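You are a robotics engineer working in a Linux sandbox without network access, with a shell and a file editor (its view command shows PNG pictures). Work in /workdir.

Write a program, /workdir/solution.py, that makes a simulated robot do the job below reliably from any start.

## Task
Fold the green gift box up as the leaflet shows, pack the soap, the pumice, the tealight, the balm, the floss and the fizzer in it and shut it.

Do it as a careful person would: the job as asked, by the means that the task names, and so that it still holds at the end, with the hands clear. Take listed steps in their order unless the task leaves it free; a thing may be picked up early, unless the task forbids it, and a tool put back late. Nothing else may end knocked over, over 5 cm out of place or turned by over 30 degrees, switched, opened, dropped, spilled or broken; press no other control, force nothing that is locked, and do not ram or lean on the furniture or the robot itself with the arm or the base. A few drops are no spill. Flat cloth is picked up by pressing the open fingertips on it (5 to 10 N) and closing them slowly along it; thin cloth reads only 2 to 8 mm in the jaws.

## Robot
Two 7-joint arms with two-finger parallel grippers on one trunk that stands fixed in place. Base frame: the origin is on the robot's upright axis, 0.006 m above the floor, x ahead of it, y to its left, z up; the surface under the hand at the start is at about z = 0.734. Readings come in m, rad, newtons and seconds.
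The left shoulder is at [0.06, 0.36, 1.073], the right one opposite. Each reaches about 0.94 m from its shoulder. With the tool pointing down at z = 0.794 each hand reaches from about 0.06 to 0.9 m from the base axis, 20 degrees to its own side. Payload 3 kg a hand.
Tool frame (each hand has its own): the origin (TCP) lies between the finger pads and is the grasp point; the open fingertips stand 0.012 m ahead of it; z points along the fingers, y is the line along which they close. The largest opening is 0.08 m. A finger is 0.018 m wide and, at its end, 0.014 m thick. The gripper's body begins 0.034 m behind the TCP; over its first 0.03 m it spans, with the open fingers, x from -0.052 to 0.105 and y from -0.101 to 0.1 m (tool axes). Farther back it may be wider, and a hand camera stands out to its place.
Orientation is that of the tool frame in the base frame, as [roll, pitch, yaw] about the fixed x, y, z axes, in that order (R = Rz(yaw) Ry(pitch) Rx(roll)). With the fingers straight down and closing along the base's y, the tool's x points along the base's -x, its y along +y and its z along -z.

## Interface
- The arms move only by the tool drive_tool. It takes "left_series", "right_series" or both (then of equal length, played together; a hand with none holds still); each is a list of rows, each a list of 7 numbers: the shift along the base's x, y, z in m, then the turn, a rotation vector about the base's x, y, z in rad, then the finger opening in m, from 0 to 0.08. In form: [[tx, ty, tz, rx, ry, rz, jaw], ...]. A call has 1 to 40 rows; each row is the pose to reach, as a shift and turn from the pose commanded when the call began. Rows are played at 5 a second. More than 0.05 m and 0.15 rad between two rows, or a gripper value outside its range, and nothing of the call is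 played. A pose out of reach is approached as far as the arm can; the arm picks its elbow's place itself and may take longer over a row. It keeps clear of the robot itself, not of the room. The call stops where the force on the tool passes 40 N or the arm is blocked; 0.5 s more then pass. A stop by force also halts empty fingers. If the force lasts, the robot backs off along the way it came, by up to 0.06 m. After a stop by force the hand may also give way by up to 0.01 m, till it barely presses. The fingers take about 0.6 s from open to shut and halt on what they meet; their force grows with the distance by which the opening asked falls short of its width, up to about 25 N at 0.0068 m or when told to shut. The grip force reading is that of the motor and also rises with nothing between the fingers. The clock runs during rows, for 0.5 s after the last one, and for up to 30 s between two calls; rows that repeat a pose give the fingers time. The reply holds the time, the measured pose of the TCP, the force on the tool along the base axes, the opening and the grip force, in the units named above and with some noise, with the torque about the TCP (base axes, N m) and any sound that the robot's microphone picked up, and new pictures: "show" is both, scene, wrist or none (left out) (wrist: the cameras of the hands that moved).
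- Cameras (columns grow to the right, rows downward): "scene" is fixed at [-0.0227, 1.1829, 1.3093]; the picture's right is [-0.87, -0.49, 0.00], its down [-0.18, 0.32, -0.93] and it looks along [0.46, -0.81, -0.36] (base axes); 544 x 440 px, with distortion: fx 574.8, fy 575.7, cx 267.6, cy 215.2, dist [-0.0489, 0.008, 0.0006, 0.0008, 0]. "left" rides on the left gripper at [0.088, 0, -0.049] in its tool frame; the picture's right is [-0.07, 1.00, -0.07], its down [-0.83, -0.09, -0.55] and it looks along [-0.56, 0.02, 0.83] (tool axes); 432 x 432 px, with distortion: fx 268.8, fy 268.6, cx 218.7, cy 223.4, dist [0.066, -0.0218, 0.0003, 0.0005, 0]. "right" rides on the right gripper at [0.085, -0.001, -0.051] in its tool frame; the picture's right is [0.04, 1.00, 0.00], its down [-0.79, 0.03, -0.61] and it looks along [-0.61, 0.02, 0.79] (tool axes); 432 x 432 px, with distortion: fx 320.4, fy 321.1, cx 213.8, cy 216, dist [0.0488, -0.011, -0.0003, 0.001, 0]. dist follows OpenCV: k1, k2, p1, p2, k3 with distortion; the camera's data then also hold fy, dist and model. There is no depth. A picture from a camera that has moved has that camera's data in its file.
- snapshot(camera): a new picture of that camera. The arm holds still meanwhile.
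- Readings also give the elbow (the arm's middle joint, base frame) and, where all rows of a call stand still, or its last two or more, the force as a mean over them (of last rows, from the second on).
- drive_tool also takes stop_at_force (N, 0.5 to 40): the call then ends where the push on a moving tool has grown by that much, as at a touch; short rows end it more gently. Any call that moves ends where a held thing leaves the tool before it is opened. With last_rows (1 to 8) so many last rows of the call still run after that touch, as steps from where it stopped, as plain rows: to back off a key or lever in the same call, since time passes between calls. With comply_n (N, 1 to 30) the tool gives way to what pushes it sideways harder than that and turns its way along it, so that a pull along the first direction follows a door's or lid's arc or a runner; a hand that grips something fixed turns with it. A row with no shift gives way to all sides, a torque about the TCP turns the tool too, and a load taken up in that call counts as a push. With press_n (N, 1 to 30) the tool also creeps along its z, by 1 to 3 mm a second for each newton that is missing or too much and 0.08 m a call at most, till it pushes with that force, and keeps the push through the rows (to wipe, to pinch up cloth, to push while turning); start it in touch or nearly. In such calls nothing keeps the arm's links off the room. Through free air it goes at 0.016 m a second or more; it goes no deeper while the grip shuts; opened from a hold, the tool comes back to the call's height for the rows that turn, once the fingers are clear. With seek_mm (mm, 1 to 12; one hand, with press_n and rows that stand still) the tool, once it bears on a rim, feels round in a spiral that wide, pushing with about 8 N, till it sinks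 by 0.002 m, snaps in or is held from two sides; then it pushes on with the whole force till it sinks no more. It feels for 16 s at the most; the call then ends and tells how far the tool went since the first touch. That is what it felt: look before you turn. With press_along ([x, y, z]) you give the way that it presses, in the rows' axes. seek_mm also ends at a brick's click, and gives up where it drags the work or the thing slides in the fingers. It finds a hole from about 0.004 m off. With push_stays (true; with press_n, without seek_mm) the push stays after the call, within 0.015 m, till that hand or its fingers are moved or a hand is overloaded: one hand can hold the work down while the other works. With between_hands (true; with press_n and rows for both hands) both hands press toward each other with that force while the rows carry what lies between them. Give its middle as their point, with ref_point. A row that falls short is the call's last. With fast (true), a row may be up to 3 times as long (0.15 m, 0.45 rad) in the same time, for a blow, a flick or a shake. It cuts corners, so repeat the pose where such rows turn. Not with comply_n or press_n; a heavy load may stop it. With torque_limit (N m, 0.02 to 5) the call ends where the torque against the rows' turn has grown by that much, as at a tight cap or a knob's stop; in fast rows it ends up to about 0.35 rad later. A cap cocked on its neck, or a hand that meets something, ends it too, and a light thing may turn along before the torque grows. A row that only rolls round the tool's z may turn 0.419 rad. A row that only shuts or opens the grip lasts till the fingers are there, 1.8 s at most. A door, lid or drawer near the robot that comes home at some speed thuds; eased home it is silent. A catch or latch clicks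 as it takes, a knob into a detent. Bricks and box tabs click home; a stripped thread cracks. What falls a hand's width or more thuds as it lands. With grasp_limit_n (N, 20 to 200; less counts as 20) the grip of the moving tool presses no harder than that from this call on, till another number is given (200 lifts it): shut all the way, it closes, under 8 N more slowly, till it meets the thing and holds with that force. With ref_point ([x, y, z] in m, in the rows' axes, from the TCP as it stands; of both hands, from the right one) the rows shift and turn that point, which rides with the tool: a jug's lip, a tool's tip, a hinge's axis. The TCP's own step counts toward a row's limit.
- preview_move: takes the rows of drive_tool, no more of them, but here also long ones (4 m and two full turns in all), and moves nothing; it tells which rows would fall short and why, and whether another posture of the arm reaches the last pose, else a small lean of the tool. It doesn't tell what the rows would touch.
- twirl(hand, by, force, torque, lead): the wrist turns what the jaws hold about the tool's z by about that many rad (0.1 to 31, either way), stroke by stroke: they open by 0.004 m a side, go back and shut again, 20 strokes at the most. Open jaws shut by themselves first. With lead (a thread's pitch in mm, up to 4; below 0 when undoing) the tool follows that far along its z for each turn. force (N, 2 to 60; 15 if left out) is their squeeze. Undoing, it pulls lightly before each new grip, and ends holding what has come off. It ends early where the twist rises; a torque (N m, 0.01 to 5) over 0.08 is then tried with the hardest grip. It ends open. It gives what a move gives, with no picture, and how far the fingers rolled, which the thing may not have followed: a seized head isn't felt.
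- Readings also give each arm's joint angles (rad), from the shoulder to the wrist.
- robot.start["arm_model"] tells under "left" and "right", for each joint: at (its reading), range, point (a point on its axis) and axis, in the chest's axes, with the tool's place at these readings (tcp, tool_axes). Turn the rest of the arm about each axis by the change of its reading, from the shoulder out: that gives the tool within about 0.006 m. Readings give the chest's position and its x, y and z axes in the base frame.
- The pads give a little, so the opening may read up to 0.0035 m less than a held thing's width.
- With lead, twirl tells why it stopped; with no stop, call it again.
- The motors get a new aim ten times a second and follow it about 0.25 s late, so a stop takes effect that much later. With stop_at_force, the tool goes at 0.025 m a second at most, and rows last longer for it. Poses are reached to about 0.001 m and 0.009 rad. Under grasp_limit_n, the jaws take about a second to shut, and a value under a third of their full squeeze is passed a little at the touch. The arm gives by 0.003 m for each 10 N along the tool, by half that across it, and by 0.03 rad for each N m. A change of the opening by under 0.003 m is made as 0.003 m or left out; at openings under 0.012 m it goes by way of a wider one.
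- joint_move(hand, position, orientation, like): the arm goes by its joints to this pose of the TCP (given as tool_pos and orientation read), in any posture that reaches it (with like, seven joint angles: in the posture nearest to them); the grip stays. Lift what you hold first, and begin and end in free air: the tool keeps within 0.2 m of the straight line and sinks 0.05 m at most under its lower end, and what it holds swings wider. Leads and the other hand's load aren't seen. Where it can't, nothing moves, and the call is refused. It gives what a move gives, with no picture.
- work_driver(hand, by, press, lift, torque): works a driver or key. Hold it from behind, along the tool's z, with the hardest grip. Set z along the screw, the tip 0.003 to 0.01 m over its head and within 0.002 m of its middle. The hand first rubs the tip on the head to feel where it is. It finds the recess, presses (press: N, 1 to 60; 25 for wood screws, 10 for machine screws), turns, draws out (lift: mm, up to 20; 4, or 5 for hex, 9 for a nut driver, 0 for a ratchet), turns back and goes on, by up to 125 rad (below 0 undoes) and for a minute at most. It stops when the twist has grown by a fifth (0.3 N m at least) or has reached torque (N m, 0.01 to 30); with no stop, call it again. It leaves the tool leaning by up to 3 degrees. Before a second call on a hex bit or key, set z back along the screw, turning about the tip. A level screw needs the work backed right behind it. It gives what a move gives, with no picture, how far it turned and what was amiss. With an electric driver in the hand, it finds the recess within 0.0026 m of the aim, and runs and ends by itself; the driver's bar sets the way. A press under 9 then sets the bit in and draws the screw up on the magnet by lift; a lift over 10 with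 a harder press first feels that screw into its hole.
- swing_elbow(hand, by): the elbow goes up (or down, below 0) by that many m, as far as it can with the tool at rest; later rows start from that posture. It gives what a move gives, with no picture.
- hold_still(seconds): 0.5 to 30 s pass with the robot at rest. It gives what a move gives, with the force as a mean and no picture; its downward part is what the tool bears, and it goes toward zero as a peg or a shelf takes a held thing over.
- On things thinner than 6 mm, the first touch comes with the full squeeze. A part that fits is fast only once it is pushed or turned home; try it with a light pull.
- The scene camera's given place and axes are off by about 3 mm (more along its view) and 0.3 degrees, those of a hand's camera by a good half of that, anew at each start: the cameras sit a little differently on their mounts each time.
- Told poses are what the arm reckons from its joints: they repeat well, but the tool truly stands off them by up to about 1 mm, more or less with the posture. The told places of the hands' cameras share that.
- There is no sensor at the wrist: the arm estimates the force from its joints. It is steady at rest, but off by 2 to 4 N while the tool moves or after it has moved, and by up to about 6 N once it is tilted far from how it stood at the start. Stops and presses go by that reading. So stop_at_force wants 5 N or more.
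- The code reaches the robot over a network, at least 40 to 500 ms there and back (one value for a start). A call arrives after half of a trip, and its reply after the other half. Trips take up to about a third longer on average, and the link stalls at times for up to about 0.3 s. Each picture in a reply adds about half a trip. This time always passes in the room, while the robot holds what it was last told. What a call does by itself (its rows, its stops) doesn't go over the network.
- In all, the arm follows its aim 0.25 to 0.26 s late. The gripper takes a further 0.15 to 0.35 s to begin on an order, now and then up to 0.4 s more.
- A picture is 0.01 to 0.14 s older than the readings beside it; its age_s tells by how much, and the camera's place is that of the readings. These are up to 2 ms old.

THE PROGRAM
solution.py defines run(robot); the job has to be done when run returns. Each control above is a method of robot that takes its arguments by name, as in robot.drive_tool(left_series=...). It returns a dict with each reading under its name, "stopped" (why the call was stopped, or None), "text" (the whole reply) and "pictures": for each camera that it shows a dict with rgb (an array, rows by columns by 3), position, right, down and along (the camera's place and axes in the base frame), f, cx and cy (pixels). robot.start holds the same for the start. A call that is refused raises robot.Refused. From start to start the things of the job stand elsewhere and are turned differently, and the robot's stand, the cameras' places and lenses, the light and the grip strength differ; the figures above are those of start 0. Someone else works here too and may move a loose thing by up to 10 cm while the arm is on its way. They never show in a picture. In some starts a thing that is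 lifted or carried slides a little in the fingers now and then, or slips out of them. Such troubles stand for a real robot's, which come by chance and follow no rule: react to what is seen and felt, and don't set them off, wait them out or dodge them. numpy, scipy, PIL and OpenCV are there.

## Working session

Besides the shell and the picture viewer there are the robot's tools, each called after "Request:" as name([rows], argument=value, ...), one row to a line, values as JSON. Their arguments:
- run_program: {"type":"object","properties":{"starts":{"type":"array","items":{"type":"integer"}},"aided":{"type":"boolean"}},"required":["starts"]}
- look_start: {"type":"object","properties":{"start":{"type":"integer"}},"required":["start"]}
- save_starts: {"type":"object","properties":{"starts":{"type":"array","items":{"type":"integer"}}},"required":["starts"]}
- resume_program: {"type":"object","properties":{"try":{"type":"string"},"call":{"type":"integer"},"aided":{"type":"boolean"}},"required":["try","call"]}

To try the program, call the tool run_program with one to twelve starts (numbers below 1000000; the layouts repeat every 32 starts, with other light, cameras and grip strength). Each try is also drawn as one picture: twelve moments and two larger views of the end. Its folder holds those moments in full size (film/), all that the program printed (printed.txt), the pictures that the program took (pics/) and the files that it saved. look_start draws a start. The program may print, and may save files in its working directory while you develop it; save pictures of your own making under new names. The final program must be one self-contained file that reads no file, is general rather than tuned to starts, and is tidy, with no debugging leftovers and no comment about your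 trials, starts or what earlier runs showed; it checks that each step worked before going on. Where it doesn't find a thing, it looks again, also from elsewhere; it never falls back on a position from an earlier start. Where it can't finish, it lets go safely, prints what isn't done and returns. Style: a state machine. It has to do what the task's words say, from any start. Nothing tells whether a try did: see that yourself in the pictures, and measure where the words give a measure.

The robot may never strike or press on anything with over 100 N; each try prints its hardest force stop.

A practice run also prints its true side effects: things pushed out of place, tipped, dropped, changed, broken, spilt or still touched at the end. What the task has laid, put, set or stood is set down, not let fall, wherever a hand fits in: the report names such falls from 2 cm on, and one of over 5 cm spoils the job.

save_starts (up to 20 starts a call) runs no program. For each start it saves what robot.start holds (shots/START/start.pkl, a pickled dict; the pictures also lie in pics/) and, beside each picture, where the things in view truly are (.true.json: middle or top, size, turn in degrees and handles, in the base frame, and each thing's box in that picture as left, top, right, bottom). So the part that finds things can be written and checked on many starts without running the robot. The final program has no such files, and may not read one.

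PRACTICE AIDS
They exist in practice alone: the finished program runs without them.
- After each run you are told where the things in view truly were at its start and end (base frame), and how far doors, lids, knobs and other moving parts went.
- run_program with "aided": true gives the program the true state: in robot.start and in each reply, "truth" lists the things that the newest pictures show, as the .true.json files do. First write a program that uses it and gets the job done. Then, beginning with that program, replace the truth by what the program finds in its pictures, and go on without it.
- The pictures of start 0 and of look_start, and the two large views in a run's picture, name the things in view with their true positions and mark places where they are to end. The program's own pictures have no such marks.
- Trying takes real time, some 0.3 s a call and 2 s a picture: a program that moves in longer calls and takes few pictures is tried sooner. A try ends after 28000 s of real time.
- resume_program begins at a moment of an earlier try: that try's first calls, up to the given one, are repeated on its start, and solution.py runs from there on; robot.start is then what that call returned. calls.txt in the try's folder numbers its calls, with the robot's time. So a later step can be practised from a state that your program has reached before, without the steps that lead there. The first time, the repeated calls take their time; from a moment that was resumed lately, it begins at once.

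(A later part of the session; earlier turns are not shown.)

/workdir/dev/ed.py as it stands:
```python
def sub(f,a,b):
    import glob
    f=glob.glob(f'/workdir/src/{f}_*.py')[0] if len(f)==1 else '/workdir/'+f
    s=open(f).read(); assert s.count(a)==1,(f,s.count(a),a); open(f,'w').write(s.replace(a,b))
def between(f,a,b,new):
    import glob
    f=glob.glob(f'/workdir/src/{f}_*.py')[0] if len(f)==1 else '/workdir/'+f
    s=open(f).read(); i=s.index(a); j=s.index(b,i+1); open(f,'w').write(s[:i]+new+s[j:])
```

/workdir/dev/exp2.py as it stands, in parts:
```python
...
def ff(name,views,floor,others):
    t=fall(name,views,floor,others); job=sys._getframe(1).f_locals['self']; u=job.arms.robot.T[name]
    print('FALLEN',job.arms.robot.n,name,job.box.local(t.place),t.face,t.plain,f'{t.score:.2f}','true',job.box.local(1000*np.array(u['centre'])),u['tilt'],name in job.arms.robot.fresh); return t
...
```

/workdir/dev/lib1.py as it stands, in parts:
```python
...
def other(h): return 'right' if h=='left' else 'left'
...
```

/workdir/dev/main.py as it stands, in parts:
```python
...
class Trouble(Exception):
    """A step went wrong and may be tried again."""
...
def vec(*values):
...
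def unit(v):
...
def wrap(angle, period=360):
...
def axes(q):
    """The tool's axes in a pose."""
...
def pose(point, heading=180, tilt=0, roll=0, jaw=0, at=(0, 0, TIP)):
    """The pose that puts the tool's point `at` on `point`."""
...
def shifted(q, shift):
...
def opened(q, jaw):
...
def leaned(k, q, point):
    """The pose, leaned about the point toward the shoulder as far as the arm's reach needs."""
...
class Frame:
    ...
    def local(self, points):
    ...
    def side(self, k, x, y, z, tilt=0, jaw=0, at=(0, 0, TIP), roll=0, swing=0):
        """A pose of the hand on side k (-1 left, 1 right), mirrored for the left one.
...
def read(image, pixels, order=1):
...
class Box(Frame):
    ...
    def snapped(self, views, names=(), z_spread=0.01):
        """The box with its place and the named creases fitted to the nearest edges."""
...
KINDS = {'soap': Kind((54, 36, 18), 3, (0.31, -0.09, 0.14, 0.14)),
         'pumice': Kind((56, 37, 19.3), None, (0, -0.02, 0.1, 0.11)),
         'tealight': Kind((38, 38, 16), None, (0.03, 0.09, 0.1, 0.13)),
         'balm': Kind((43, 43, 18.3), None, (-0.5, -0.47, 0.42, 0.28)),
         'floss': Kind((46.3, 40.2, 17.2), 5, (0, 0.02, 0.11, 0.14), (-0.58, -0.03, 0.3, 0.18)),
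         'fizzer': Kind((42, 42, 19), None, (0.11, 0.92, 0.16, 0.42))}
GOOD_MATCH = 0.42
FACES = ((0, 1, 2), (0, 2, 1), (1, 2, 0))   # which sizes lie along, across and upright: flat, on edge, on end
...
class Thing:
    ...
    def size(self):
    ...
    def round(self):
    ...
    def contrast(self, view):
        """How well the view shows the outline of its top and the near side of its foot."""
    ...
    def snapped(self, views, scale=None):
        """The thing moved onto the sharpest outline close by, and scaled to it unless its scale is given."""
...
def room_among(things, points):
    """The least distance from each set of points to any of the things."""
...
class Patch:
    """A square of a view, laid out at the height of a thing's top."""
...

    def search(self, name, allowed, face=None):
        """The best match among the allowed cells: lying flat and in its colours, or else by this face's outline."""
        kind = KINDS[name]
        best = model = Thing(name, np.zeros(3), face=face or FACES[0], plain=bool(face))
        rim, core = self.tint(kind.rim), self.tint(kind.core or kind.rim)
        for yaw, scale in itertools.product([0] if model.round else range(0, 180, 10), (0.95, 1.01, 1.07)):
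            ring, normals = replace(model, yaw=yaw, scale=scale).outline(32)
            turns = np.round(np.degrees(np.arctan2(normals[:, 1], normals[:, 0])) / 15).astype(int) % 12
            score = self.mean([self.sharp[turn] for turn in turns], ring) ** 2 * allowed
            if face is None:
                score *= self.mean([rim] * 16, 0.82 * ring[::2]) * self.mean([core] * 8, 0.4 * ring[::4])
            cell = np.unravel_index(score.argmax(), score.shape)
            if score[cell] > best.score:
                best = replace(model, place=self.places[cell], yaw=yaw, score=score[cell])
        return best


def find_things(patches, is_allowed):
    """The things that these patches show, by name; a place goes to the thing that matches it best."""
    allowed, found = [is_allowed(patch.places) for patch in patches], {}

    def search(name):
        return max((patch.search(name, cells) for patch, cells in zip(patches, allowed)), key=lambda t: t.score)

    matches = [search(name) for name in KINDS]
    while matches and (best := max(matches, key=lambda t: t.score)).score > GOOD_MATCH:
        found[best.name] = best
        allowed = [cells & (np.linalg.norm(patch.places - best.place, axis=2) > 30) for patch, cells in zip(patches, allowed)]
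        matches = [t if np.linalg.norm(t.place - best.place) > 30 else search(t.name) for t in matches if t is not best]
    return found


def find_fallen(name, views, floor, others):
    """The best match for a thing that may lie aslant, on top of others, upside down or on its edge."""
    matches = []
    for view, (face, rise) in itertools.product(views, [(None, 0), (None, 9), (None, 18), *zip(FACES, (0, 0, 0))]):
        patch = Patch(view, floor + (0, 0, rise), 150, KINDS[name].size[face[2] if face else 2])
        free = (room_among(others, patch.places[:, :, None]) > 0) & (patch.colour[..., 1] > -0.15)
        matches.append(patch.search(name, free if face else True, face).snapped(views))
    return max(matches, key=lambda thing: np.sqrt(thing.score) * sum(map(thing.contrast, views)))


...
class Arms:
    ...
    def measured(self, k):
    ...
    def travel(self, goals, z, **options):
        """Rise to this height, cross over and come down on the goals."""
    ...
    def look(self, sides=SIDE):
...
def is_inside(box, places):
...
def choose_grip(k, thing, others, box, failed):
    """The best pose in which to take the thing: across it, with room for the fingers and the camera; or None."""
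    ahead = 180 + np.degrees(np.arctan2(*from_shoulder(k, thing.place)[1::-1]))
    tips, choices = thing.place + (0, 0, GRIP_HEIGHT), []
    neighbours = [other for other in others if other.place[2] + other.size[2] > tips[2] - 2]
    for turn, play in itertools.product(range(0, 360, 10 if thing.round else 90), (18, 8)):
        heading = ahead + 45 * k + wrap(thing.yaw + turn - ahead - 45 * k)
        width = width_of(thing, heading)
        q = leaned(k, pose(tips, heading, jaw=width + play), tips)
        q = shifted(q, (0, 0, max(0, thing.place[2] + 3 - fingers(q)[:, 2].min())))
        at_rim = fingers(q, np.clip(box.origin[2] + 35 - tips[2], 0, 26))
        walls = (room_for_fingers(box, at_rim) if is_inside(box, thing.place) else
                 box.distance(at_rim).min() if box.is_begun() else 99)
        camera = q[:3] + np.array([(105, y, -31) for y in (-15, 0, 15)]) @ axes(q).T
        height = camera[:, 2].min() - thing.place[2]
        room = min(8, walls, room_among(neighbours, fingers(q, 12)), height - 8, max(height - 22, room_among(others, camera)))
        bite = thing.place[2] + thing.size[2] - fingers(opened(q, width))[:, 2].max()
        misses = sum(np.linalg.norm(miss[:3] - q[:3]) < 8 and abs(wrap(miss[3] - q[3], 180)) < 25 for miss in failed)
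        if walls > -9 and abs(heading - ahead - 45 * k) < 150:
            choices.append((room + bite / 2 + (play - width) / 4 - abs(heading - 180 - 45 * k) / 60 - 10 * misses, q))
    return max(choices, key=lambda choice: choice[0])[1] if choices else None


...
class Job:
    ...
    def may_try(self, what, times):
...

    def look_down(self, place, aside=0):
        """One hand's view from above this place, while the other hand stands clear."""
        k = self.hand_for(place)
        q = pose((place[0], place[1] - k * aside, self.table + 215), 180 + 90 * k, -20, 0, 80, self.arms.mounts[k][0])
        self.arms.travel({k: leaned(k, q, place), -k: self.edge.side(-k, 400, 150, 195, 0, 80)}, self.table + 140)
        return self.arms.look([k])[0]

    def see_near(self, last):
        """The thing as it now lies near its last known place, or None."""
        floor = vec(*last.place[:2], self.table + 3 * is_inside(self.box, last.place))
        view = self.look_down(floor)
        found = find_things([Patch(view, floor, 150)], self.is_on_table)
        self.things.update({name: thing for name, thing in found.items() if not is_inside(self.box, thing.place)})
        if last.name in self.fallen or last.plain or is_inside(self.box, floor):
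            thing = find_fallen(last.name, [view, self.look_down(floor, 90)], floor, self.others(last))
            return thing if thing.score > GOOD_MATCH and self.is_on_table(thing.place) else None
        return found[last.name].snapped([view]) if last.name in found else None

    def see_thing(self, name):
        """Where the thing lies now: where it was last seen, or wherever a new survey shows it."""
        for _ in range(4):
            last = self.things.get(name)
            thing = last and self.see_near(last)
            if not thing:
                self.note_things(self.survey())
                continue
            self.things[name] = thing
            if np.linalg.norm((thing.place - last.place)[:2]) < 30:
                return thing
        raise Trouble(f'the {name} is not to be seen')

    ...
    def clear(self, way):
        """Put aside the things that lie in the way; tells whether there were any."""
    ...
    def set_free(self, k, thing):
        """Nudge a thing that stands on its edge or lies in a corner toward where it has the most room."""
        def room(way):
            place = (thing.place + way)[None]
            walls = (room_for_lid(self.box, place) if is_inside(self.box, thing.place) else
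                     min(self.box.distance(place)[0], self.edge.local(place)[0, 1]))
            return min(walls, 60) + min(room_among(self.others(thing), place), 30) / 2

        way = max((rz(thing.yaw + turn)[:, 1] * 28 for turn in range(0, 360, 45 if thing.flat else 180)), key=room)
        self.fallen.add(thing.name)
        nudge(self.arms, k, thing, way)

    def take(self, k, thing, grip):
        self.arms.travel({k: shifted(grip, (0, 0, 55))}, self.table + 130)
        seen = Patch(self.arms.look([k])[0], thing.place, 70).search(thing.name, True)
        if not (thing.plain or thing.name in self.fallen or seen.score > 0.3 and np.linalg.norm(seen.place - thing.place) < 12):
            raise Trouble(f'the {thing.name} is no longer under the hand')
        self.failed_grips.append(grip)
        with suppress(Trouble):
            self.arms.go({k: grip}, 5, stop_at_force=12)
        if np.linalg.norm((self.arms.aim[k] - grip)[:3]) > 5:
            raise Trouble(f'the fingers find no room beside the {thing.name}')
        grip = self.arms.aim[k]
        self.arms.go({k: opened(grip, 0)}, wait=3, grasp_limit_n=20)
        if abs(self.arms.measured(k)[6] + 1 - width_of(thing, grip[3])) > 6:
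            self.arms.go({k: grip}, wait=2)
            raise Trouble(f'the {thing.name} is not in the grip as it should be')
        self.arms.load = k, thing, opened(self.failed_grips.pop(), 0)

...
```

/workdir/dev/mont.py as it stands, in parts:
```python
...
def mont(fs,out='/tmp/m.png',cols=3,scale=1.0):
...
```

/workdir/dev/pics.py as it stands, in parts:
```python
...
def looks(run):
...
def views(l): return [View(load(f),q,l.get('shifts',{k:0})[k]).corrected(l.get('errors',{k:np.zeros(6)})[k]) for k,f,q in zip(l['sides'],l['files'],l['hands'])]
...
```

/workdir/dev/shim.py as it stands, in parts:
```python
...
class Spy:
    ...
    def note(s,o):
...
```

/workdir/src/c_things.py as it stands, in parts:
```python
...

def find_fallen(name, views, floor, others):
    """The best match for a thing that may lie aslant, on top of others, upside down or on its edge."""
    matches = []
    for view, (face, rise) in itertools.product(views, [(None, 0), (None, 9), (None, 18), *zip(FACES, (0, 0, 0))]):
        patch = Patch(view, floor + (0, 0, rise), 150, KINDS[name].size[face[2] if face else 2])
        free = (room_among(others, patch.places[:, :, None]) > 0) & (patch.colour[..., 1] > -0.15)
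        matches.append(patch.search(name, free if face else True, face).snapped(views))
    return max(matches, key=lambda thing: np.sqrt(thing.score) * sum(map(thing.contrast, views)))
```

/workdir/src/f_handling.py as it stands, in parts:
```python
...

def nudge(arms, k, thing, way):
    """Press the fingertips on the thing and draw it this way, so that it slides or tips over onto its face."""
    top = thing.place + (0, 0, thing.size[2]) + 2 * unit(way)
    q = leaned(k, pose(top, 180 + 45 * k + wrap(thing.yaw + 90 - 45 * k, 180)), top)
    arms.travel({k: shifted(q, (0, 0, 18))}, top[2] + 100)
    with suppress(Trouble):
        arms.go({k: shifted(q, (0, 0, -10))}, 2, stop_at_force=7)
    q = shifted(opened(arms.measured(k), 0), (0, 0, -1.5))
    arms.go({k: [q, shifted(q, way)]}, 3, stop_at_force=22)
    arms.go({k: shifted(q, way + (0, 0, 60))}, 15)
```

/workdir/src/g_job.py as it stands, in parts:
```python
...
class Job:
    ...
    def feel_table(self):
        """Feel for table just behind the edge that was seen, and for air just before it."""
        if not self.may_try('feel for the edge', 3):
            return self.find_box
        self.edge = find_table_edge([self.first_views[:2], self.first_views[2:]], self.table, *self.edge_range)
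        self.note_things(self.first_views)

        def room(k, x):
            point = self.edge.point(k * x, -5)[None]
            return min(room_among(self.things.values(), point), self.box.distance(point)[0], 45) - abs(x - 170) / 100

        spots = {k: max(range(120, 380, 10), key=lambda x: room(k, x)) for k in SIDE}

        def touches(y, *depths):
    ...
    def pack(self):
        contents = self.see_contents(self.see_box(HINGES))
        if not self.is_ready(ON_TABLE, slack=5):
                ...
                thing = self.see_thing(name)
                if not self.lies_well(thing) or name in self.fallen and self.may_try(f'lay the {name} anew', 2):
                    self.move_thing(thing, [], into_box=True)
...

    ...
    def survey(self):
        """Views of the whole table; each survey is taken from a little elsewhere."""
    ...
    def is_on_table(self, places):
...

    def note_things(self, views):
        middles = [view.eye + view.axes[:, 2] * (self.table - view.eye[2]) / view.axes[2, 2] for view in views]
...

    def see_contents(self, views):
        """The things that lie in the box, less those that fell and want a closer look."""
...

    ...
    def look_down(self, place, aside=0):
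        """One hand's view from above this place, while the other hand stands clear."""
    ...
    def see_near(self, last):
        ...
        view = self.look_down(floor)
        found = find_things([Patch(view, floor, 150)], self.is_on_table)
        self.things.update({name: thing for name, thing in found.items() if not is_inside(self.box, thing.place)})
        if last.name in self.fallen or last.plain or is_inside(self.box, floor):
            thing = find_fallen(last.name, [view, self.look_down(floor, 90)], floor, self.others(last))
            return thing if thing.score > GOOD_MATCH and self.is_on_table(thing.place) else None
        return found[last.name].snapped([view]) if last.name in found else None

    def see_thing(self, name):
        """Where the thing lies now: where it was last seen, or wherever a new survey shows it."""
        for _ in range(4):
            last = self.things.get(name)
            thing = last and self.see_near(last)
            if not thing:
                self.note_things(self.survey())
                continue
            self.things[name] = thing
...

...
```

```bash
cd /workdir/dev && python - <<'E'
from pics import *
L=looks('071_start45')
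for l in L:
    if 486<l['n']<502: print(l['n'],{n:(l['box'].local(t.place)[:2].round().tolist(),t.plain) for n,t in l['things'].items() if n in('tealight','balm','pumice')})
E
cat > p_.py <<'E'
from ed import *
sub('c',"GOOD_MATCH = 0.42","GOOD_MATCH, GOOD_OUTLINE = 0.42, 0.6")
sub('c','''    """The best match for a thing that may lie aslant, on top of others, upside down or on its edge."""''','''    """A thing that may lie aslant, on top of others, upside down or on its edge; or None."""''')
between('c',"        matches.append(patch.search(name, free","\n\n\n",'''        match = patch.search(name, free if face else True, face)
        if match.score > (GOOD_OUTLINE if face else GOOD_MATCH):
            matches.append(match.snapped(views))
    return max(matches, key=lambda thing: np.sqrt(thing.score) * sum(map(thing.contrast, views)), default=None)''')
between('g',"    def note_things","    def see_contents",'''    def note(self, found):
        """Note where these things lie on the table, unless an overturned thing may have been taken for them."""
        for name, thing in found.items():
            packed = name not in self.fallen and is_inside(self.box, self.things.get(name, thing).place)
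            if not packed and room_among([other for other in self.others(thing) if other.plain], thing.place[None]) > 0:
                self.things[name] = thing

    def note_survey(self, views, wanted=None):
        """Note the things in these views; a fallen one that is wanted may be known by its outline alone."""
        middles = [view.eye + view.axes[:, 2] * (self.table - view.eye[2]) / view.axes[2, 2] for view in views]
        patches = [Patch(view, middle, 300) for view, middle in zip(views, middles)]
        found = find_things(patches, self.is_on_table)
        self.note(found)
        if wanted in self.fallen - set(found):
            others = self.others(self.things[wanted])
            self.things[wanted] = best_match(wanted, patches, [self.is_on_table(patch.places) & patch.is_free(others)
                                                               for patch in patches], FACES[0])

''')
sub('c','''    def search(self, name, allowed, face=None):''','''    def is_free(self, things):
        """Which cells show neither these things nor the box."""
        return (room_among(things, self.places[:, :, None]) > 0) & (self.colour[..., 1] > -0.15)

    def search(self, name, allowed, face=None):''')
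sub('c',"""        free = (room_among(others, patch.places[:, :, None]) > 0) & (patch.colour[..., 1] > -0.15)
""","")
sub('c',"patch.search(name, free if face else True, face)","patch.search(name, patch.is_free(others) if face else True, face)")
between('c',"def find_things","def find_fallen",'''def best_match(name, patches, allowed, face=None):
    return max((patch.search(name, cells, face) for patch, cells in zip(patches, allowed)), key=lambda thing: thing.score)


def find_things(patches, is_allowed):
    """The things that these patches show, by name; a place goes to the thing that matches it best."""
    allowed, found = [is_allowed(patch.places) for patch in patches], {}
    matches = [best_match(name, patches, allowed) for name in KINDS]
    while matches and (best := max(matches, key=lambda thing: thing.score)).score > GOOD_MATCH:
        found[best.name] = best
        allowed = [cells & (np.linalg.norm(patch.places - best.place, axis=2) > 30) for patch, cells in zip(patches, allowed)]
        matches = [thing if np.linalg.norm(thing.place - best.place) > 30 else best_match(thing.name, patches, allowed)
                   for thing in matches if thing is not best]
    return found


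''')
between('g',"        found = find_things([Patch(view, floor, 150)]","    def see_thing",'''        if last.name in self.fallen or last.plain or is_inside(self.box, floor):
            thing = find_fallen(last.name, [view, self.look_down(floor, 90)], floor, self.others(last))
            if thing and self.is_on_table(thing.place):
                return thing
            self.fallen.add(last.name)
            return None
        found = find_things([Patch(view, floor, 150)], self.is_on_table)
        self.note(found)
        return found[last.name].snapped([view]) if last.name in found else None

''')
sub('g',"""                self.note_things(self.survey())
                continue""","""                self.note_survey(self.survey(), name)
                continue""")
s=open('../src/g_job.py').read().replace('note_things','note_survey'); open('../src/g_job.py','w').write(s)
between('f',"        misses = sum(","    return max(choices, key",'''        tried = any(np.linalg.norm(miss[:3] - q[:3]) < 8 and abs(wrap(miss[3] - q[3], 180)) < 25 for miss in failed)
        if walls > -5 and not tried and abs(heading - ahead - 45 * k) < 150:
            choices.append((room + bite / 2 + (play - width) / 4 - abs(heading - 180 - 45 * k) / 60, q))
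''')
sub('g',"anew', 2)","anew', 4)")
E
python p_.py; sed -i "s/t=fall(name,views,floor,others); job/t=fall(name,views,floor,others)\n    if t is None: print('FALLEN none'); return t\n    job/" exp2.py; ./drops 066_start45 269 "soap=[(87,0)],tealight=[(85,20)],balm=[(-99,0)],floss=[(83,-10)],fizzer=[(99,10)]"
```

```text
487 {'tealight': ([-60.0, 39.0], True), 'pumice': ([-52.0, -14.0], True), 'balm': ([99.0, 0.0], False)}
489 {'tealight': ([-60.0, 39.0], True), 'pumice': ([-52.0, -14.0], True), 'balm': ([99.0, 0.0], False)}
491 {'tealight': ([-60.0, 39.0], True), 'pumice': ([-52.0, -14.0], True), 'balm': ([155.0, -1.0], True)}
493 {'tealight': ([153.0, -1.0], False), 'pumice': ([-52.0, -14.0], True), 'balm': ([155.0, -1.0], True)}
495 {'tealight': ([153.0, -1.0], False), 'pumice': ([-52.0, -14.0], True), 'balm': ([76.0, -74.0], True)}
497 {'tealight': ([153.0, -1.0], False), 'pumice': ([-52.0, -14.0], True), 'balm': ([76.0, -74.0], True)}
499 {'tealight': ([153.0, -1.0], False), 'pumice': ([-52.0, -14.0], True), 'balm': ([32.0, -36.0], True)}
501 {'tealight': ([153.0, -1.0], False), 'pumice': ([-52.0, -14.0], True), 'balm': ([32.0, -36.0], True)}
```

Request:
resume_program(try="066_start45", call=269, aided=true)

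```text
start 45: the program ran to its end; ended at 874 s after 187 calls; force stops 0; side effects: none; picture: runs/072_start45/film.png
truly, at the start (base frame, m): green gift box middle [0.533, -0.126, 0.747], turned -80.0 degrees; soap middle [0.725, -0.306, 0.755], turned -114.0 degrees; green gift box inside top [0.534, -0.126, 0.748], turned -80.0 degrees; pumice middle [0.543, -0.299, 0.754], turned 10.0 degrees; tealight middle [0.62, 0.235, 0.753], turned 91.0 degrees; balm middle [0.585, 0.107, 0.755], turned -56.0 degrees; floss middle [0.64, -0.297, 0.754], turned -60.0 degrees; fizzer middle [0.437, 0.213, 0.755], turned 12.0 degrees; green gift box right front ear middle [0.468, -0.249, 0.747], turned to 0.0 degrees (shut 90.0, open 0.0); green gift box right side middle [0.551, -0.236, 0.747], turned to 0.0 degrees (shut 90.0, open 0.0); green gift box wall top middle [0.428, -0.144, 0.747], turned to -0.0 degrees (shut 90.0, open 0.0); green gift box front wall middle [0.451, -0.14, 0.747], turned to -0.0 degrees (shut 90.0, open 0.0); green gift box inner wall middle [0.407, -0.148, 0.747], turned to -0.0 degrees (shut 90.0, open 0.0); green gift box right back ear middle [0.632, -0.221, 0.747], turned to 0.0 degrees (shut 90.0, open 0.0); green gift box left lid wing middle [0.677, 0.0, 0.747], turned to 0.0 degrees (shut 90.0, open 0.0); green gift box back wall middle [0.615, -0.113, 0.747], turned to -0.0 degrees (shut 90.0, open 0.0)
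truly, at the end (base frame, m): green gift box middle [0.49, 0.004, 0.747], turned -89.0 degrees; soap middle [0.492, -0.014, 0.768], turned -180.0 degrees; green gift box inside top [0.492, 0.004, 0.748], turned -89.0 degrees; pumice middle [0.531, -0.332, 0.754], turned 10.0 degrees; tealight middle [0.653, 0.281, 0.753], turned 91.0 degrees; balm middle [0.547, 0.293, 0.755], turned -57.0 degrees; floss middle [0.64, -0.297, 0.754], turned -60.0 degrees; fizzer middle [0.458, 0.277, 0.755], turned 13.0 degrees; green gift box left lid wing middle [0.629, 0.101, 0.812], turned to 56.7 degrees (shut 90.0, open 0.0); green gift box right lid wing middle [0.633, -0.088, 0.812], turned to 56.3 degrees (shut 90.0, open 0.0); green gift box left back ear middle [0.551, 0.075, 0.765], turned to 86.0 degrees (shut 90.0, open 0.0); green gift box right back ear middle [0.554, -0.065, 0.766], turned to 85.8 degrees (shut 90.0, open 0.0); green gift box left side middle [0.488, 0.095, 0.766], turned to 90.8 degrees (shut 90.0, open 0.0); green gift box right side middle [0.492, -0.087, 0.766], turned to 90.3 degrees (shut 90.0, open 0.0); green gift box lid flap middle [0.684, 0.008, 0.848], turned to 57.0 degrees (shut 90.0, open 0.0); green gift box lid middle [0.635, 0.007, 0.801], turned to -0.7 degrees (shut 90.0, open 0.0)
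truly, parts that move: green gift box right front ear turns from 90 (shut) to 0 (open) degrees: 0 at the start, 0 to 89.5 on the way, 89.5 at the end; green gift box right side turns from 90 (shut) to 0 (open) degrees: 0 at the start, 0 to 90.3 on the way, 90.3 at the end; green gift box wall top turns from 90 (shut) to 0 (open) degrees: -0 at the start, -0 to 83.3 on the way, 83.3 at the end; green gift box front wall turns from 90 (shut) to 0 (open) degrees: -0 at the start, -0 to 89.2 on the way, 89.2 at the end; green gift box inner wall turns from 90 (shut) to 0 (open) degrees: -0 at the start, -0 to 95.5 on the way, 95.5 at the end; green gift box right back ear turns from 90 (shut) to 0 (open) degrees: 0 at the start, 0 to 85.9 on the way, 85.8 at the end; green gift box left lid wing turns from 90 (shut) to 0 (open) degrees: 0 at the start, 0 to 56.7 on the way, 56.7 at the end; green gift box back wall turns from 90 (shut) to 0 (open) degrees: -0 at the start, -0 to 34 on the way, 34 at the end
```

```bash
cd /workdir && dev/s 1 | sed 's/{[^}]*}//g' | head -70; grep nudge runs/$(ls runs | tail -1)/detail.txt | sed 's/ q\[[^]]*\]//g' | tr -s ' ' | cut -c1-170 | head -20
```

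```text
== 072_start45
269 soap 
DROP soap 87 0
pack: let go on purpose
 289 
FALLEN 302 soap [73.4  0.1  3. ] (0, 2, 1) True 1.00 true [73.4  0.  22.4] 90 True
 soap  306 
FALLEN 319 soap [45.4  0.6  3. ] (0, 2, 1) True 1.00 true [46.5  1.2 22.4] 90 True
 soap  323 
FALLEN 336 soap [18.   1.6  3. ] (0, 2, 1) True 1.00 true [18.4  1.6 22.4] 90 True
 soap  340 
FALLEN 353 soap [-10.1   1.6   3. ] (0, 2, 1) True 1.00 true [-9.9  2.  22.4] 90 True
 soap  
   REACH 354 [left hand out of reach, approached as far as the arm can: row 10 (row 10: the arm would meet the other arm; short by 0.032 m and 0.0 rad)]
pack: a pose is out of reach
   REACH 358 [right hand out of reach, approached as far as the arm can: row 3 (row 3: the arm would meet the other arm; short by 0.013 m and 0.0 rad)]
 358 
FALLEN 371 soap [-8.6  1.7  3. ] (0, 2, 1) True 1.00 true [-9.8  2.  22.4] 90 True
 soap  375 
FALLEN 388 soap [19.9  1.2  3. ] (0, 2, 1) True 1.00 true [18.4  1.6 22.4] 90 True
 soap  
   REACH 389 [right hand out of reach, approached as far as the arm can: row 9 (row 9: the arm would meet the other arm; short by 0.031 m and 0.0 rad)]
pack: a pose is out of reach
   REACH 393 [right hand out of reach, approached as far as the arm can: row 1 (row 1: the arm would meet the other arm; short by 0.007 m and 0.0 rad)]
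 393 
FALLEN 407 soap [17.9  1.2  3. ] (0, 2, 1) True 1.00 true [18.2  1.3 22.4] 90 True
 soap  411 
FALLEN 424 soap [-9.4  1.5  3. ] (0, 2, 1) True 1.00 true [-8.5  1.9 22.4] 90 True
 soap  
   REACH 425 [left hand out of reach, approached as far as the arm can: row 10 (row 10: the arm would meet the other arm; short by 0.032 m and 0.0 rad)]
pack: a pose is out of reach
   REACH 429 [right hand out of reach, approached as far as the arm can: row 3 (row 3: the arm would meet the other arm; short by 0.013 m and 0.0 rad)]
 429 
FALLEN 442 soap [-8.   1.7  3. ] (0, 2, 1) True 1.00 true [-8.7  2.  22.4] 90 True
 soap  446 
Could not pack the soap. Not done: pack the things, shut the box.
end 456 874 cpu 17
304 nudge 1118 |[0. 0. 0.] F[ 2 -1 -1] w79.7 |[0. 0. 0.] F[ 0 -1 -1] w0.0 
305 nudge 1120 |[0. 0. 0.] F[ 2 -1 -1] w79.7 |[ 0.9 -0.3 1.5] F[ 0 -1 4] w0.0 
306 nudge 1121 |[ 0.2 0. -0.2] F[ 2 -1 -2] w79.7 |[-0.1 -0.4 -0.3] F[0 0 0] w0.0 
321 nudge 1118 |[0. 0. 0.] F[ 0 0 -1] w79.7 |[0. 0. 0.] F[0 0 0] w0.0 
322 nudge 1120 |[-0.1 0. 0.1] F[ 0 0 -1] w79.7 |[ 1.2 -0.6 1.3] F[-1 -2 5] w0.0 
323 nudge 1121 |[0.1 0. 0. ] F[ 0 0 -1] w79.7 |[ 0.3 -0.2 -0.3] F[-1 -1 -1] w0.0 
338 nudge 1118 |[0. 0. 0.] F[ 0 -1 -2] w79.7 |[0. 0. 0.] F[0 0 0] w0.0 
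339 nudge 1120 |[0. 0. 0.1] F[ 0 -1 -1] w79.7 |[0.9 0.1 1.6] F[-1 -2 5] w0.0 
340 nudge 1121 |[0. 0. 0.] F[ 0 -1 -2] w79.7 |[-0.4 -0.2 -0.2] F[ 0 1 -1] w0.0 
373 nudge 1118 |[0. 0. 0.] F[0 0 1] w0.0 |[0. 0. 0.] F[ 0 -1 0] w79.7 
374 nudge 1120 |[ 0.6 -0. 1.8] F[0 2 5] w0.0 |[0. 0.1 0. ] F[ 0 -1 0] w79.7 
375 nudge 1121 |[-0.2 0.1 -0.3] F[ 3 0 -2] w0.0 |[ 0.1 0. -0.1] F[ 0 -1 0] w79.7 
409 nudge 1118 |[0. 0. 0.] F[ 0 -1 -1] w80.0 |[0. 0. 0.] F[ 0 -1 -1] w0.0 
410 nudge 1120 |[-0.1 0. 0.1] F[ 0 -1 -1] w80.0 |[0.6 0.2 1.5] F[ 0 -2 5] w0.0 
411 nudge 1121 |[ 0.1 0. -0.1] F[ 0 0 -1] w80.0 |[-0.2 -0.3 -0.3] F[-1 0 0] w0.0 
444 nudge 1118 |[0. 0. 0.] F[ 2 -1 2] w0.0 |[0. 0. 0.] F[0 0 0] w79.7 
445 nudge 1120 |[0.7 1.3 1.7] F[0 3 6] w0.0 |[0. 0.1 0. ] F[0 0 0] w79.7 
446 nudge 1121 |[-0.2 0.7 -0.7] F[ 0 0 -1] w0.0 |[ 0.1 0.1 -0.1] F[0 0 0] w79.7 
```

```bash
cd /workdir/dev && cat > p_.py <<'E'
from ed import *
s=open('../src/f_handling.py').read(); s=s[:s.index('def nudge')]+'''def nudge(arms, k, way, tip_over):
    """Press the fingertips on the thing under them and draw it this way; then push it over, if it is to be."""
    with suppress(Trouble):
        arms.go({k: shifted(arms.aim[k], (0, 0, -28))}, 2, stop_at_force=7)
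    q = opened(arms.measured(k), 0)
    stages = [(0, -1.5), (1, -1.5)] + [(1, 8), (0, 8), (0, -7), (1.8, -7)] * tip_over
    arms.go({k: [shifted(q, share * way + (0, 0, up)) for share, up in stages]}, 4, stop_at_force=22)
    arms.go({k: shifted(arms.aim[k], (0, 0, 60))}, 15)


'''
open('../src/f_handling.py','w').write(s)
sub('g',"""        self.fallen.add(thing.name)
        nudge(self.arms, k, thing, way)
""","""        above = thing.place + (0, 0, thing.size[2] + 18) + 2 * unit(way)
        self.reach(k, leaned(k, pose(above, 180 + 45 * k + wrap(thing.yaw + 90 - 45 * k, 180)), above))
        self.fallen.add(thing.name)
        nudge(self.arms, k, way, not thing.flat)
""")
sub('g',"""        self.arms.travel({k: leaned(k, q, place), -k: self.edge.side(-k, 400, 150, 195, 0, 80)}, self.table + 140)
""","""        self.reach(k, leaned(k, q, place))
""")
sub('g','''    def look_down(self, place, aside=0):
        """One hand's view from above this place, while the other hand stands clear."""
''','''    def reach(self, k, q):
        """Bring one hand to this pose, while the other one stands clear."""
        self.arms.travel({k: q, -k: self.edge.side(-k, 400, 150, 195, 0, 80)}, self.table + 135)

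    def look_down(self, place, aside=0):
''')
sub('g',"self.arms.travel({k: shifted(grip, (0, 0, 55))}, self.table + 130)","self.reach(k, shifted(grip, (0, 0, 55)))")
E
python p_.py;  ./drops 066_start45 269 "soap=[(87,0)],tealight=[(85,20)],balm=[(-99,0)],floss=[(83,-10)],fizzer=[(99,10)]"
```

```text
(no output)
```

Request:
resume_program(try="066_start45", call=269, aided=true)

```text
start 45: the program ran to its end; ended at 2431 s after 1242 calls; force stops 0; side effects: none; picture: runs/073_start45/film.png
truly, at the start (base frame, m): green gift box middle [0.533, -0.126, 0.747], turned -80.0 degrees; soap middle [0.725, -0.306, 0.755], turned -114.0 degrees; green gift box inside top [0.534, -0.126, 0.748], turned -80.0 degrees; pumice middle [0.543, -0.299, 0.754], turned 10.0 degrees; tealight middle [0.62, 0.235, 0.753], turned 91.0 degrees; balm middle [0.585, 0.107, 0.755], turned -56.0 degrees; floss middle [0.64, -0.297, 0.754], turned -60.0 degrees; fizzer middle [0.437, 0.213, 0.755], turned 12.0 degrees; green gift box right front ear middle [0.468, -0.249, 0.747], turned to 0.0 degrees (shut 90.0, open 0.0); green gift box right side middle [0.551, -0.236, 0.747], turned to 0.0 degrees (shut 90.0, open 0.0); green gift box wall top middle [0.428, -0.144, 0.747], turned to -0.0 degrees (shut 90.0, open 0.0); green gift box front wall middle [0.451, -0.14, 0.747], turned to -0.0 degrees (shut 90.0, open 0.0); green gift box inner wall middle [0.407, -0.148, 0.747], turned to -0.0 degrees (shut 90.0, open 0.0); green gift box right back ear middle [0.632, -0.221, 0.747], turned to 0.0 degrees (shut 90.0, open 0.0); green gift box left lid wing middle [0.677, 0.0, 0.747], turned to 0.0 degrees (shut 90.0, open 0.0); green gift box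 back wall middle [0.615, -0.113, 0.747], turned to -0.0 degrees (shut 90.0, open 0.0)
truly, at the end (base frame, m): green gift box middle [0.496, 0.007, 0.747], turned -87.0 degrees; soap middle [0.476, 0.019, 0.758], turned -174.0 degrees; green gift box inside top [0.497, 0.007, 0.748], turned -87.0 degrees; pumice middle [0.48, 0.064, 0.757], turned 64.0 degrees; tealight middle [0.541, -0.04, 0.756], turned 49.0 degrees; balm middle [0.525, 0.05, 0.758], turned -33.0 degrees; floss middle [0.5, -0.018, 0.757], turned -177.0 degrees; fizzer middle [0.497, 0.12, 0.765], turned 17.0 degrees; green gift box left lid wing middle [0.636, 0.109, 0.805], turned to 56.7 degrees (shut 90.0, open 0.0); green gift box right lid wing middle [0.646, -0.08, 0.805], turned to 56.3 degrees (shut 90.0, open 0.0); green gift box left back ear middle [0.555, 0.08, 0.766], turned to 83.0 degrees (shut 90.0, open 0.0); green gift box right back ear middle [0.562, -0.059, 0.766], turned to 83.9 degrees (shut 90.0, open 0.0); green gift box right side middle [0.5, -0.084, 0.766], turned to 90.2 degrees (shut 90.0, open 0.0); green gift box left side middle [0.491, 0.099, 0.766], turned to 89.7 degrees (shut 90.0, open 0.0); green gift box lid middle [0.645, 0.015, 0.794], turned to -0.3 degrees (shut 90.0, open 0.0); green gift box lid flap middle [0.697, 0.017, 0.837], turned to 57.0 degrees (shut 90.0, open 0.0)
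truly, parts that move: green gift box right front ear turns from 90 (shut) to 0 (open) degrees: 0 at the start, 0 to 89.5 on the way, 89.5 at the end; green gift box right side turns from 90 (shut) to 0 (open) degrees: 0 at the start, 0 to 90.3 on the way, 90.2 at the end; green gift box wall top turns from 90 (shut) to 0 (open) degrees: -0 at the start, -0 to 83.3 on the way, 83.3 at the end; green gift box front wall turns from 90 (shut) to 0 (open) degrees: -0 at the start, -0 to 89.2 on the way, 89.2 at the end; green gift box inner wall turns from 90 (shut) to 0 (open) degrees: -0 at the start, -0 to 95.5 on the way, 95.5 at the end; green gift box right back ear turns from 90 (shut) to 0 (open) degrees: 0 at the start, 0 to 85.9 on the way, 83.9 at the end; green gift box left lid wing turns from 90 (shut) to 0 (open) degrees: 0 at the start, 0 to 56.7 on the way, 56.7 at the end; green gift box back wall turns from 90 (shut) to 0 (open) degrees: -0 at the start, -0 to 33.3 on the way, 29.2 at the end
```

```bash
cd /workdir && dev/s 1 | sed 's/{[^}]*}//g' | head -70
```

```text
== 073_start45
269 soap 
DROP soap 87 0
pack: let go on purpose
 289 
FALLEN 302 soap [73.9  1.8  3. ] (0, 2, 1) True 1.00 true [74.3  1.9 22.4] 90 True
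 soap  306 
FALLEN 319 soap [37.9  6.1  3. ] (0, 1, 2) True 1.00 true [37.3  6.6 12.4] 180 True
FALLEN 323 soap [37.6  6.4  3. ] (0, 1, 2) True 0.99 true [37.3  6.6 12.4] 180 True
 soap  332  pumi 351 teal 
DROP tealight -85 20
pack: let go on purpose
 373 
FALLEN 386 tealight [-76.6  41.2   3. ] (0, 2, 1) True 0.85 true [-76.1  40.6  21.4] 87 True
 teal  390 
FALLEN 403 tealight [-53.1  43.6   3. ] (0, 1, 2) True 1.00 true [-53.7  44.1  10.4] 180 True
 teal  411  balm 
DROP balm 99 0
pack: let go on purpose
 433  
FALLEN 446 balm [150.1  -1.9  -0. ] (0, 1, 2) True 0.97 true [150.5  -2.1   9.4] 180 True
FALLEN 450 balm [150.4  -2.   -0. ] (0, 1, 2) True 0.98 true [150.5  -2.1   9.4] 180 True
 balm  459  flos 
DROP floss 83 -10
pack: let go on purpose
 481  
FALLEN 494 floss [ 70.7 -30.2   3. ] (1, 2, 0) True 0.99 true [ 70.3 -31.5  21.4] 90 True
 flos  498  
FALLEN 511 floss [ 41.2 -32.6   3. ] (0, 1, 2) True 0.89 true [ 41.1 -32.1  11.4] 180 True
 flos  
pack: the fingers find no room beside the floss
 518  
FALLEN 531 floss [ 40.9 -32.8   3. ] (0, 1, 2) True 0.91 true [ 41.2 -32.4  11.4] 180 True
 flos  535  
FALLEN 548 floss [39.  -6.3  3. ] (0, 1, 2) True 0.80 true [38.7 -4.9 11.4] 180 True
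 flos  
pack: the fingers find no room beside the floss
 555  
FALLEN 568 floss [38.8 -5.9  3. ] (0, 1, 2) True 0.93 true [38.5 -5.  11.4] 180 True
 flos  
pack: the fingers find no room beside the floss
 575  
FALLEN 588 floss [38.3 -6.1  3. ] (0, 1, 2) True 0.93 true [38.5 -5.1 11.4] 180 True
 flos  592  
FALLEN 605 floss [28.   4.5  3. ] (0, 1, 2) True 0.82 true [27.   5.4 11.4] 180 True
 flos  605  
FALLEN 618 tealight [-41.8  31.9   3. ] (0, 1, 2) False 0.97 true [51.5 45.5 10.4] 180 True
FALLEN 622 tealight [51.5 44.9  3. ] (0, 1, 2) True 1.00 true [51.5 45.5 10.4] 180 True
FALLEN 626 tealight [-42.4  32.    3. ] (0, 1, 2) False 0.97 true [51.5 45.5 10.4] 180 True
FALLEN 630 tealight [51.5 45.   3. ] (0, 1, 2) True 1.00 true [51.5 45.5 10.4] 180 True
pack: the tealight is not to be seen
 634  
FALLEN 647 tealight [-41.8  31.9   3. ] (0, 1, 2) False 0.97 true [51.4 45.3 10.4] 180 True
FALLEN 651 tealight [51.6 44.7  3. ] (0, 1, 2) True 1.00 true [51.4 45.3 10.4] 180 True
FALLEN 655 tealight [-42.4  31.7   3. ] (0, 1, 2) False 0.97 true [51.4 45.3 10.4] 180 True
FALLEN 659 tealight [51.5 44.3  3. ] (0, 1, 2) True 1.00 true [51.4 45.3 10.4] 180 True
pack: the tealight is not to be seen
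 663  fizz 
  slot [-46.  -1.] room 0.4
DROP fizzer -99 10
pack: let go on purpose
 685  
FALLEN 698 fizzer [-106.2    8.8    9. ] (0, 1, 2) False 0.68 true [-106.7    9.2   19.4] 84 True
 fizz  
  slot [-46.  -1.] room 0.3
pack: something is under the thing
 719  
pack: the fizzer is not to be seen
 816  
pack: the fizzer is not to be seen
```

```bash
cd /workdir/dev && cat > evf.py <<'E'
from pics import *
from mont import mont
import sys
L=looks(sys.argv[1]); name=sys.argv[2]; ims=[]
for n in map(int,sys.argv[3:]):
    i=[j for j,l in enumerate(L) if l['n']>=n and l['by']=='look_down'][0]; a,b=L[i],L[i+1]
    vs=views(a)+views(b); last=a['things'][name]; floor=vec(*last.place[:2],a['table']+3*is_inside(a['box'],last.place)); others=[t for t in a['things'].values() if t.name!=name]
    print(a['n'],'true',a['box'].local(1000*np.array(b['T'][name]['centre'])),b['T'][name]['tilt'])
    for j,view in enumerate(vs):
      for face,rise in [(None,0),(None,9),(None,18),*zip(FACES,(0,0,0))]:
        patch=Patch(view,floor+(0,0,rise),150,KINDS[name].size[face[2] if face else 2]); m=patch.search(name,patch.is_free(others) if face else True,face); s=m.snapped(vs)
        print(j,face,rise,a['box'].local(s.place),f'{m.score:.2f}',[round(s.contrast(v),2) for v in vs])
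    ims+=a['files']+b['files']
mont(ims,cols=4,scale=.8)
E
python evf.py 073_start45 fizzer 695 720 | sed 's/np.float64//g'
```

```text
696 true [-106.7    9.2   19.4] 84
0 None 0 [-102.2    8.6   -0. ] 0.27 [(0.23), (0.37)]
0 None 9 [-106.2    8.8    9. ] 0.26 [(0.27), (0.37)]
0 None 18 [-110.     8.9   18. ] 0.21 [(0.23), (0.37)]
0 (0, 1, 2) 0 [ -75.1 -119.7   -0. ] 0.32 [(0.28), (0.05)]
0 (0, 2, 1) 0 [-103.6    5.    -0. ] 0.67 [(0.33), (0.3)]
0 (1, 2, 0) 0 [-103.6    5.    -0. ] 0.67 [(0.33), (0.3)]
1 None 0 [-102.2    8.6   -0. ] 0.71 [(0.23), (0.37)]
1 None 9 [-106.2    8.8    9. ] 0.68 [(0.27), (0.37)]
1 None 18 [-110.     8.9   18. ] 0.62 [(0.23), (0.37)]
1 (0, 1, 2) 0 [-102.2    8.6   -0. ] 0.73 [(0.23), (0.37)]
1 (0, 2, 1) 0 [-92.6  28.1  -0. ] 0.48 [(0.21), (0.37)]
1 (1, 2, 0) 0 [-92.6  28.1  -0. ] 0.48 [(0.21), (0.37)]
730 true [-112.2    7.7   19.4] 84
0 None 0 [-103.3   12.8   -0. ] 0.31 [(0.3), (0.09), (0.0)]
0 None 9 [-110.3    8.3    9. ] 0.32 [(0.27), (0.08), (0.0)]
0 None 18 [-111.3    8.2   18. ] 0.23 [(0.27), (0.04), (0.0)]
0 (0, 1, 2) 0 [-103.3   12.8   -0. ] 0.35 [(0.3), (0.09), (0.0)]
0 (0, 2, 1) 0 [-109.4    9.5   -0. ] 0.67 [(0.31), (0.04), (0.0)]
0 (1, 2, 0) 0 [-109.4    9.5   -0. ] 0.67 [(0.31), (0.04), (0.0)]
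1 None 0 [-117.1    7.7   -0. ] 0.07 [(0.2), (0.12), (0.0)]
1 None 9 [-124.     5.5    9. ] 0.07 [(0.06), (0.13), (0.0)]
1 None 18 [-138.1    1.3   18. ] 0.07 [(0.08), (0.11), (0.0)]
1 (0, 1, 2) 0 [-111.6    8.4   -0. ] 0.18 [(0.25), (0.11), (0.0)]
1 (0, 2, 1) 0 [-129.7   67.7   -0. ] 0.26 [(0.04), (0.18), (0.0)]
1 (1, 2, 0) 0 [-129.7   67.7   -0. ] 0.26 [(0.04), (0.18), (0.0)]
2 None 0 [ -15.8 -489.2 -745.6] 0.00 [(0.08), (0.09), (0.08)]
2 None 9 [ -15.8 -489.2 -745.6] 0.00 [(0.08), (0.09), (0.08)]
2 None 18 [ -15.8 -489.2 -745.6] 0.00 [(0.08), (0.09), (0.08)]
2 (0, 1, 2) 0 [ -15.8 -489.2 -745.6] 0.00 [(0.08), (0.09), (0.08)]
2 (0, 2, 1) 0 [ -15.4 -494.8 -745.6] 0.00 [(0.03), (0.06), (0.04)]
2 (1, 2, 0) 0 [ -15.4 -494.8 -745.6] 0.00 [(0.03), (0.06), (0.04)]
```

View /tmp/m.png

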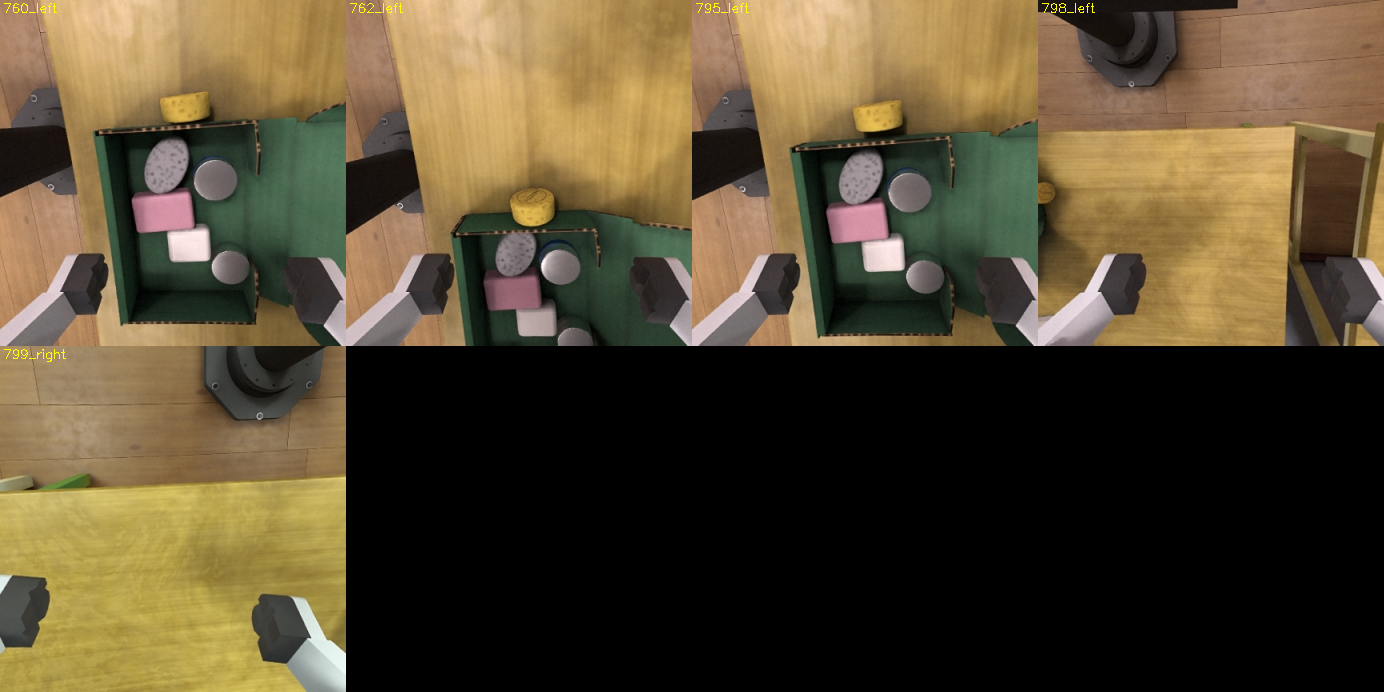

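```bash
cd /workdir/dev && cat > p_.py <<'E'
from ed import *
s=open('../src/c_things.py').read(); s=s[:s.index('def find_fallen')]+'''def find_fallen(name, views, floor, others):
    """A thing in the first view that may lie aslant, on top of others, upside down or on its edge; or None."""
    matches = []
    for face, rise in [(None, rise) for rise in (0, 9, 18)] + [(face, 0) for face in FACES]:
        patch = Patch(views[0], floor + (0, 0, rise), 150, KINDS[name].size[face[2] if face else 2])
        allowed = patch.is_free(others) if face else patch.is_beside([other for other in others if other.plain])
        match = patch.search(name, allowed, face)
        if match.score > (GOOD_OUTLINE if face else GOOD_MATCH):
            matches.append(match.snapped(views))
    return max(matches, key=lambda thing: np.sqrt(thing.score) * sum(map(thing.contrast, views)), default=None)


'''
open('../src/c_things.py','w').write(s)
between('c',"    def is_free","    def search",'''    def is_beside(self, things):
        return room_among(things, self.places[:, :, None]) > 0

    def is_free(self, things):
        """Which cells show neither these things nor the green card."""
        return self.is_beside(things) & (self.colour[..., 1] > -0.15)

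''')
between('g',"            self.things[wanted] = best_match","    def see_contents",'''            allowed = [self.is_on_table(patch.places) & patch.is_free(others) for patch in patches]
            match = best_match(wanted, patches, allowed, FACES[0])
            if match.score > GOOD_OUTLINE:
                self.things[wanted] = match

''')
between('g',"        view = self.look_down(floor)","    def see_thing",'''        views = [self.look_down(floor)]
        if last.name in self.fallen or last.plain or is_inside(self.box, floor):
            views.append(self.look_down(floor, 90))
            return (find_fallen(last.name, views, floor, self.others(last))
                    or find_fallen(last.name, views[::-1], floor, self.others(last)))
        found = find_things([Patch(views[0], floor, 150)], self.is_on_table)
        self.note(found)
        return found[last.name].snapped(views) if last.name in found else None

''')
sub('g',"""            if not thing:
""","""            if not thing or not self.is_on_table(thing.place):
                self.fallen |= {name} & set(self.things)
""")
between('g',"        seen = Patch(self.arms.look([k])[0]","            raise Trouble(f'the {thing.name} is no longer",'''        patch = Patch(self.arms.look([k])[0], thing.place, 70)
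        near = np.linalg.norm(patch.places - thing.place, axis=2) < 9
        if (patch.search(thing.name, near, thing.face if thing.plain else None).score < 0.3
                and self.may_try(f'look again for the {thing.name}', 3)):
''')
E
python p_.py;  ./use ""; cd ..
```

```text
(no output)
```

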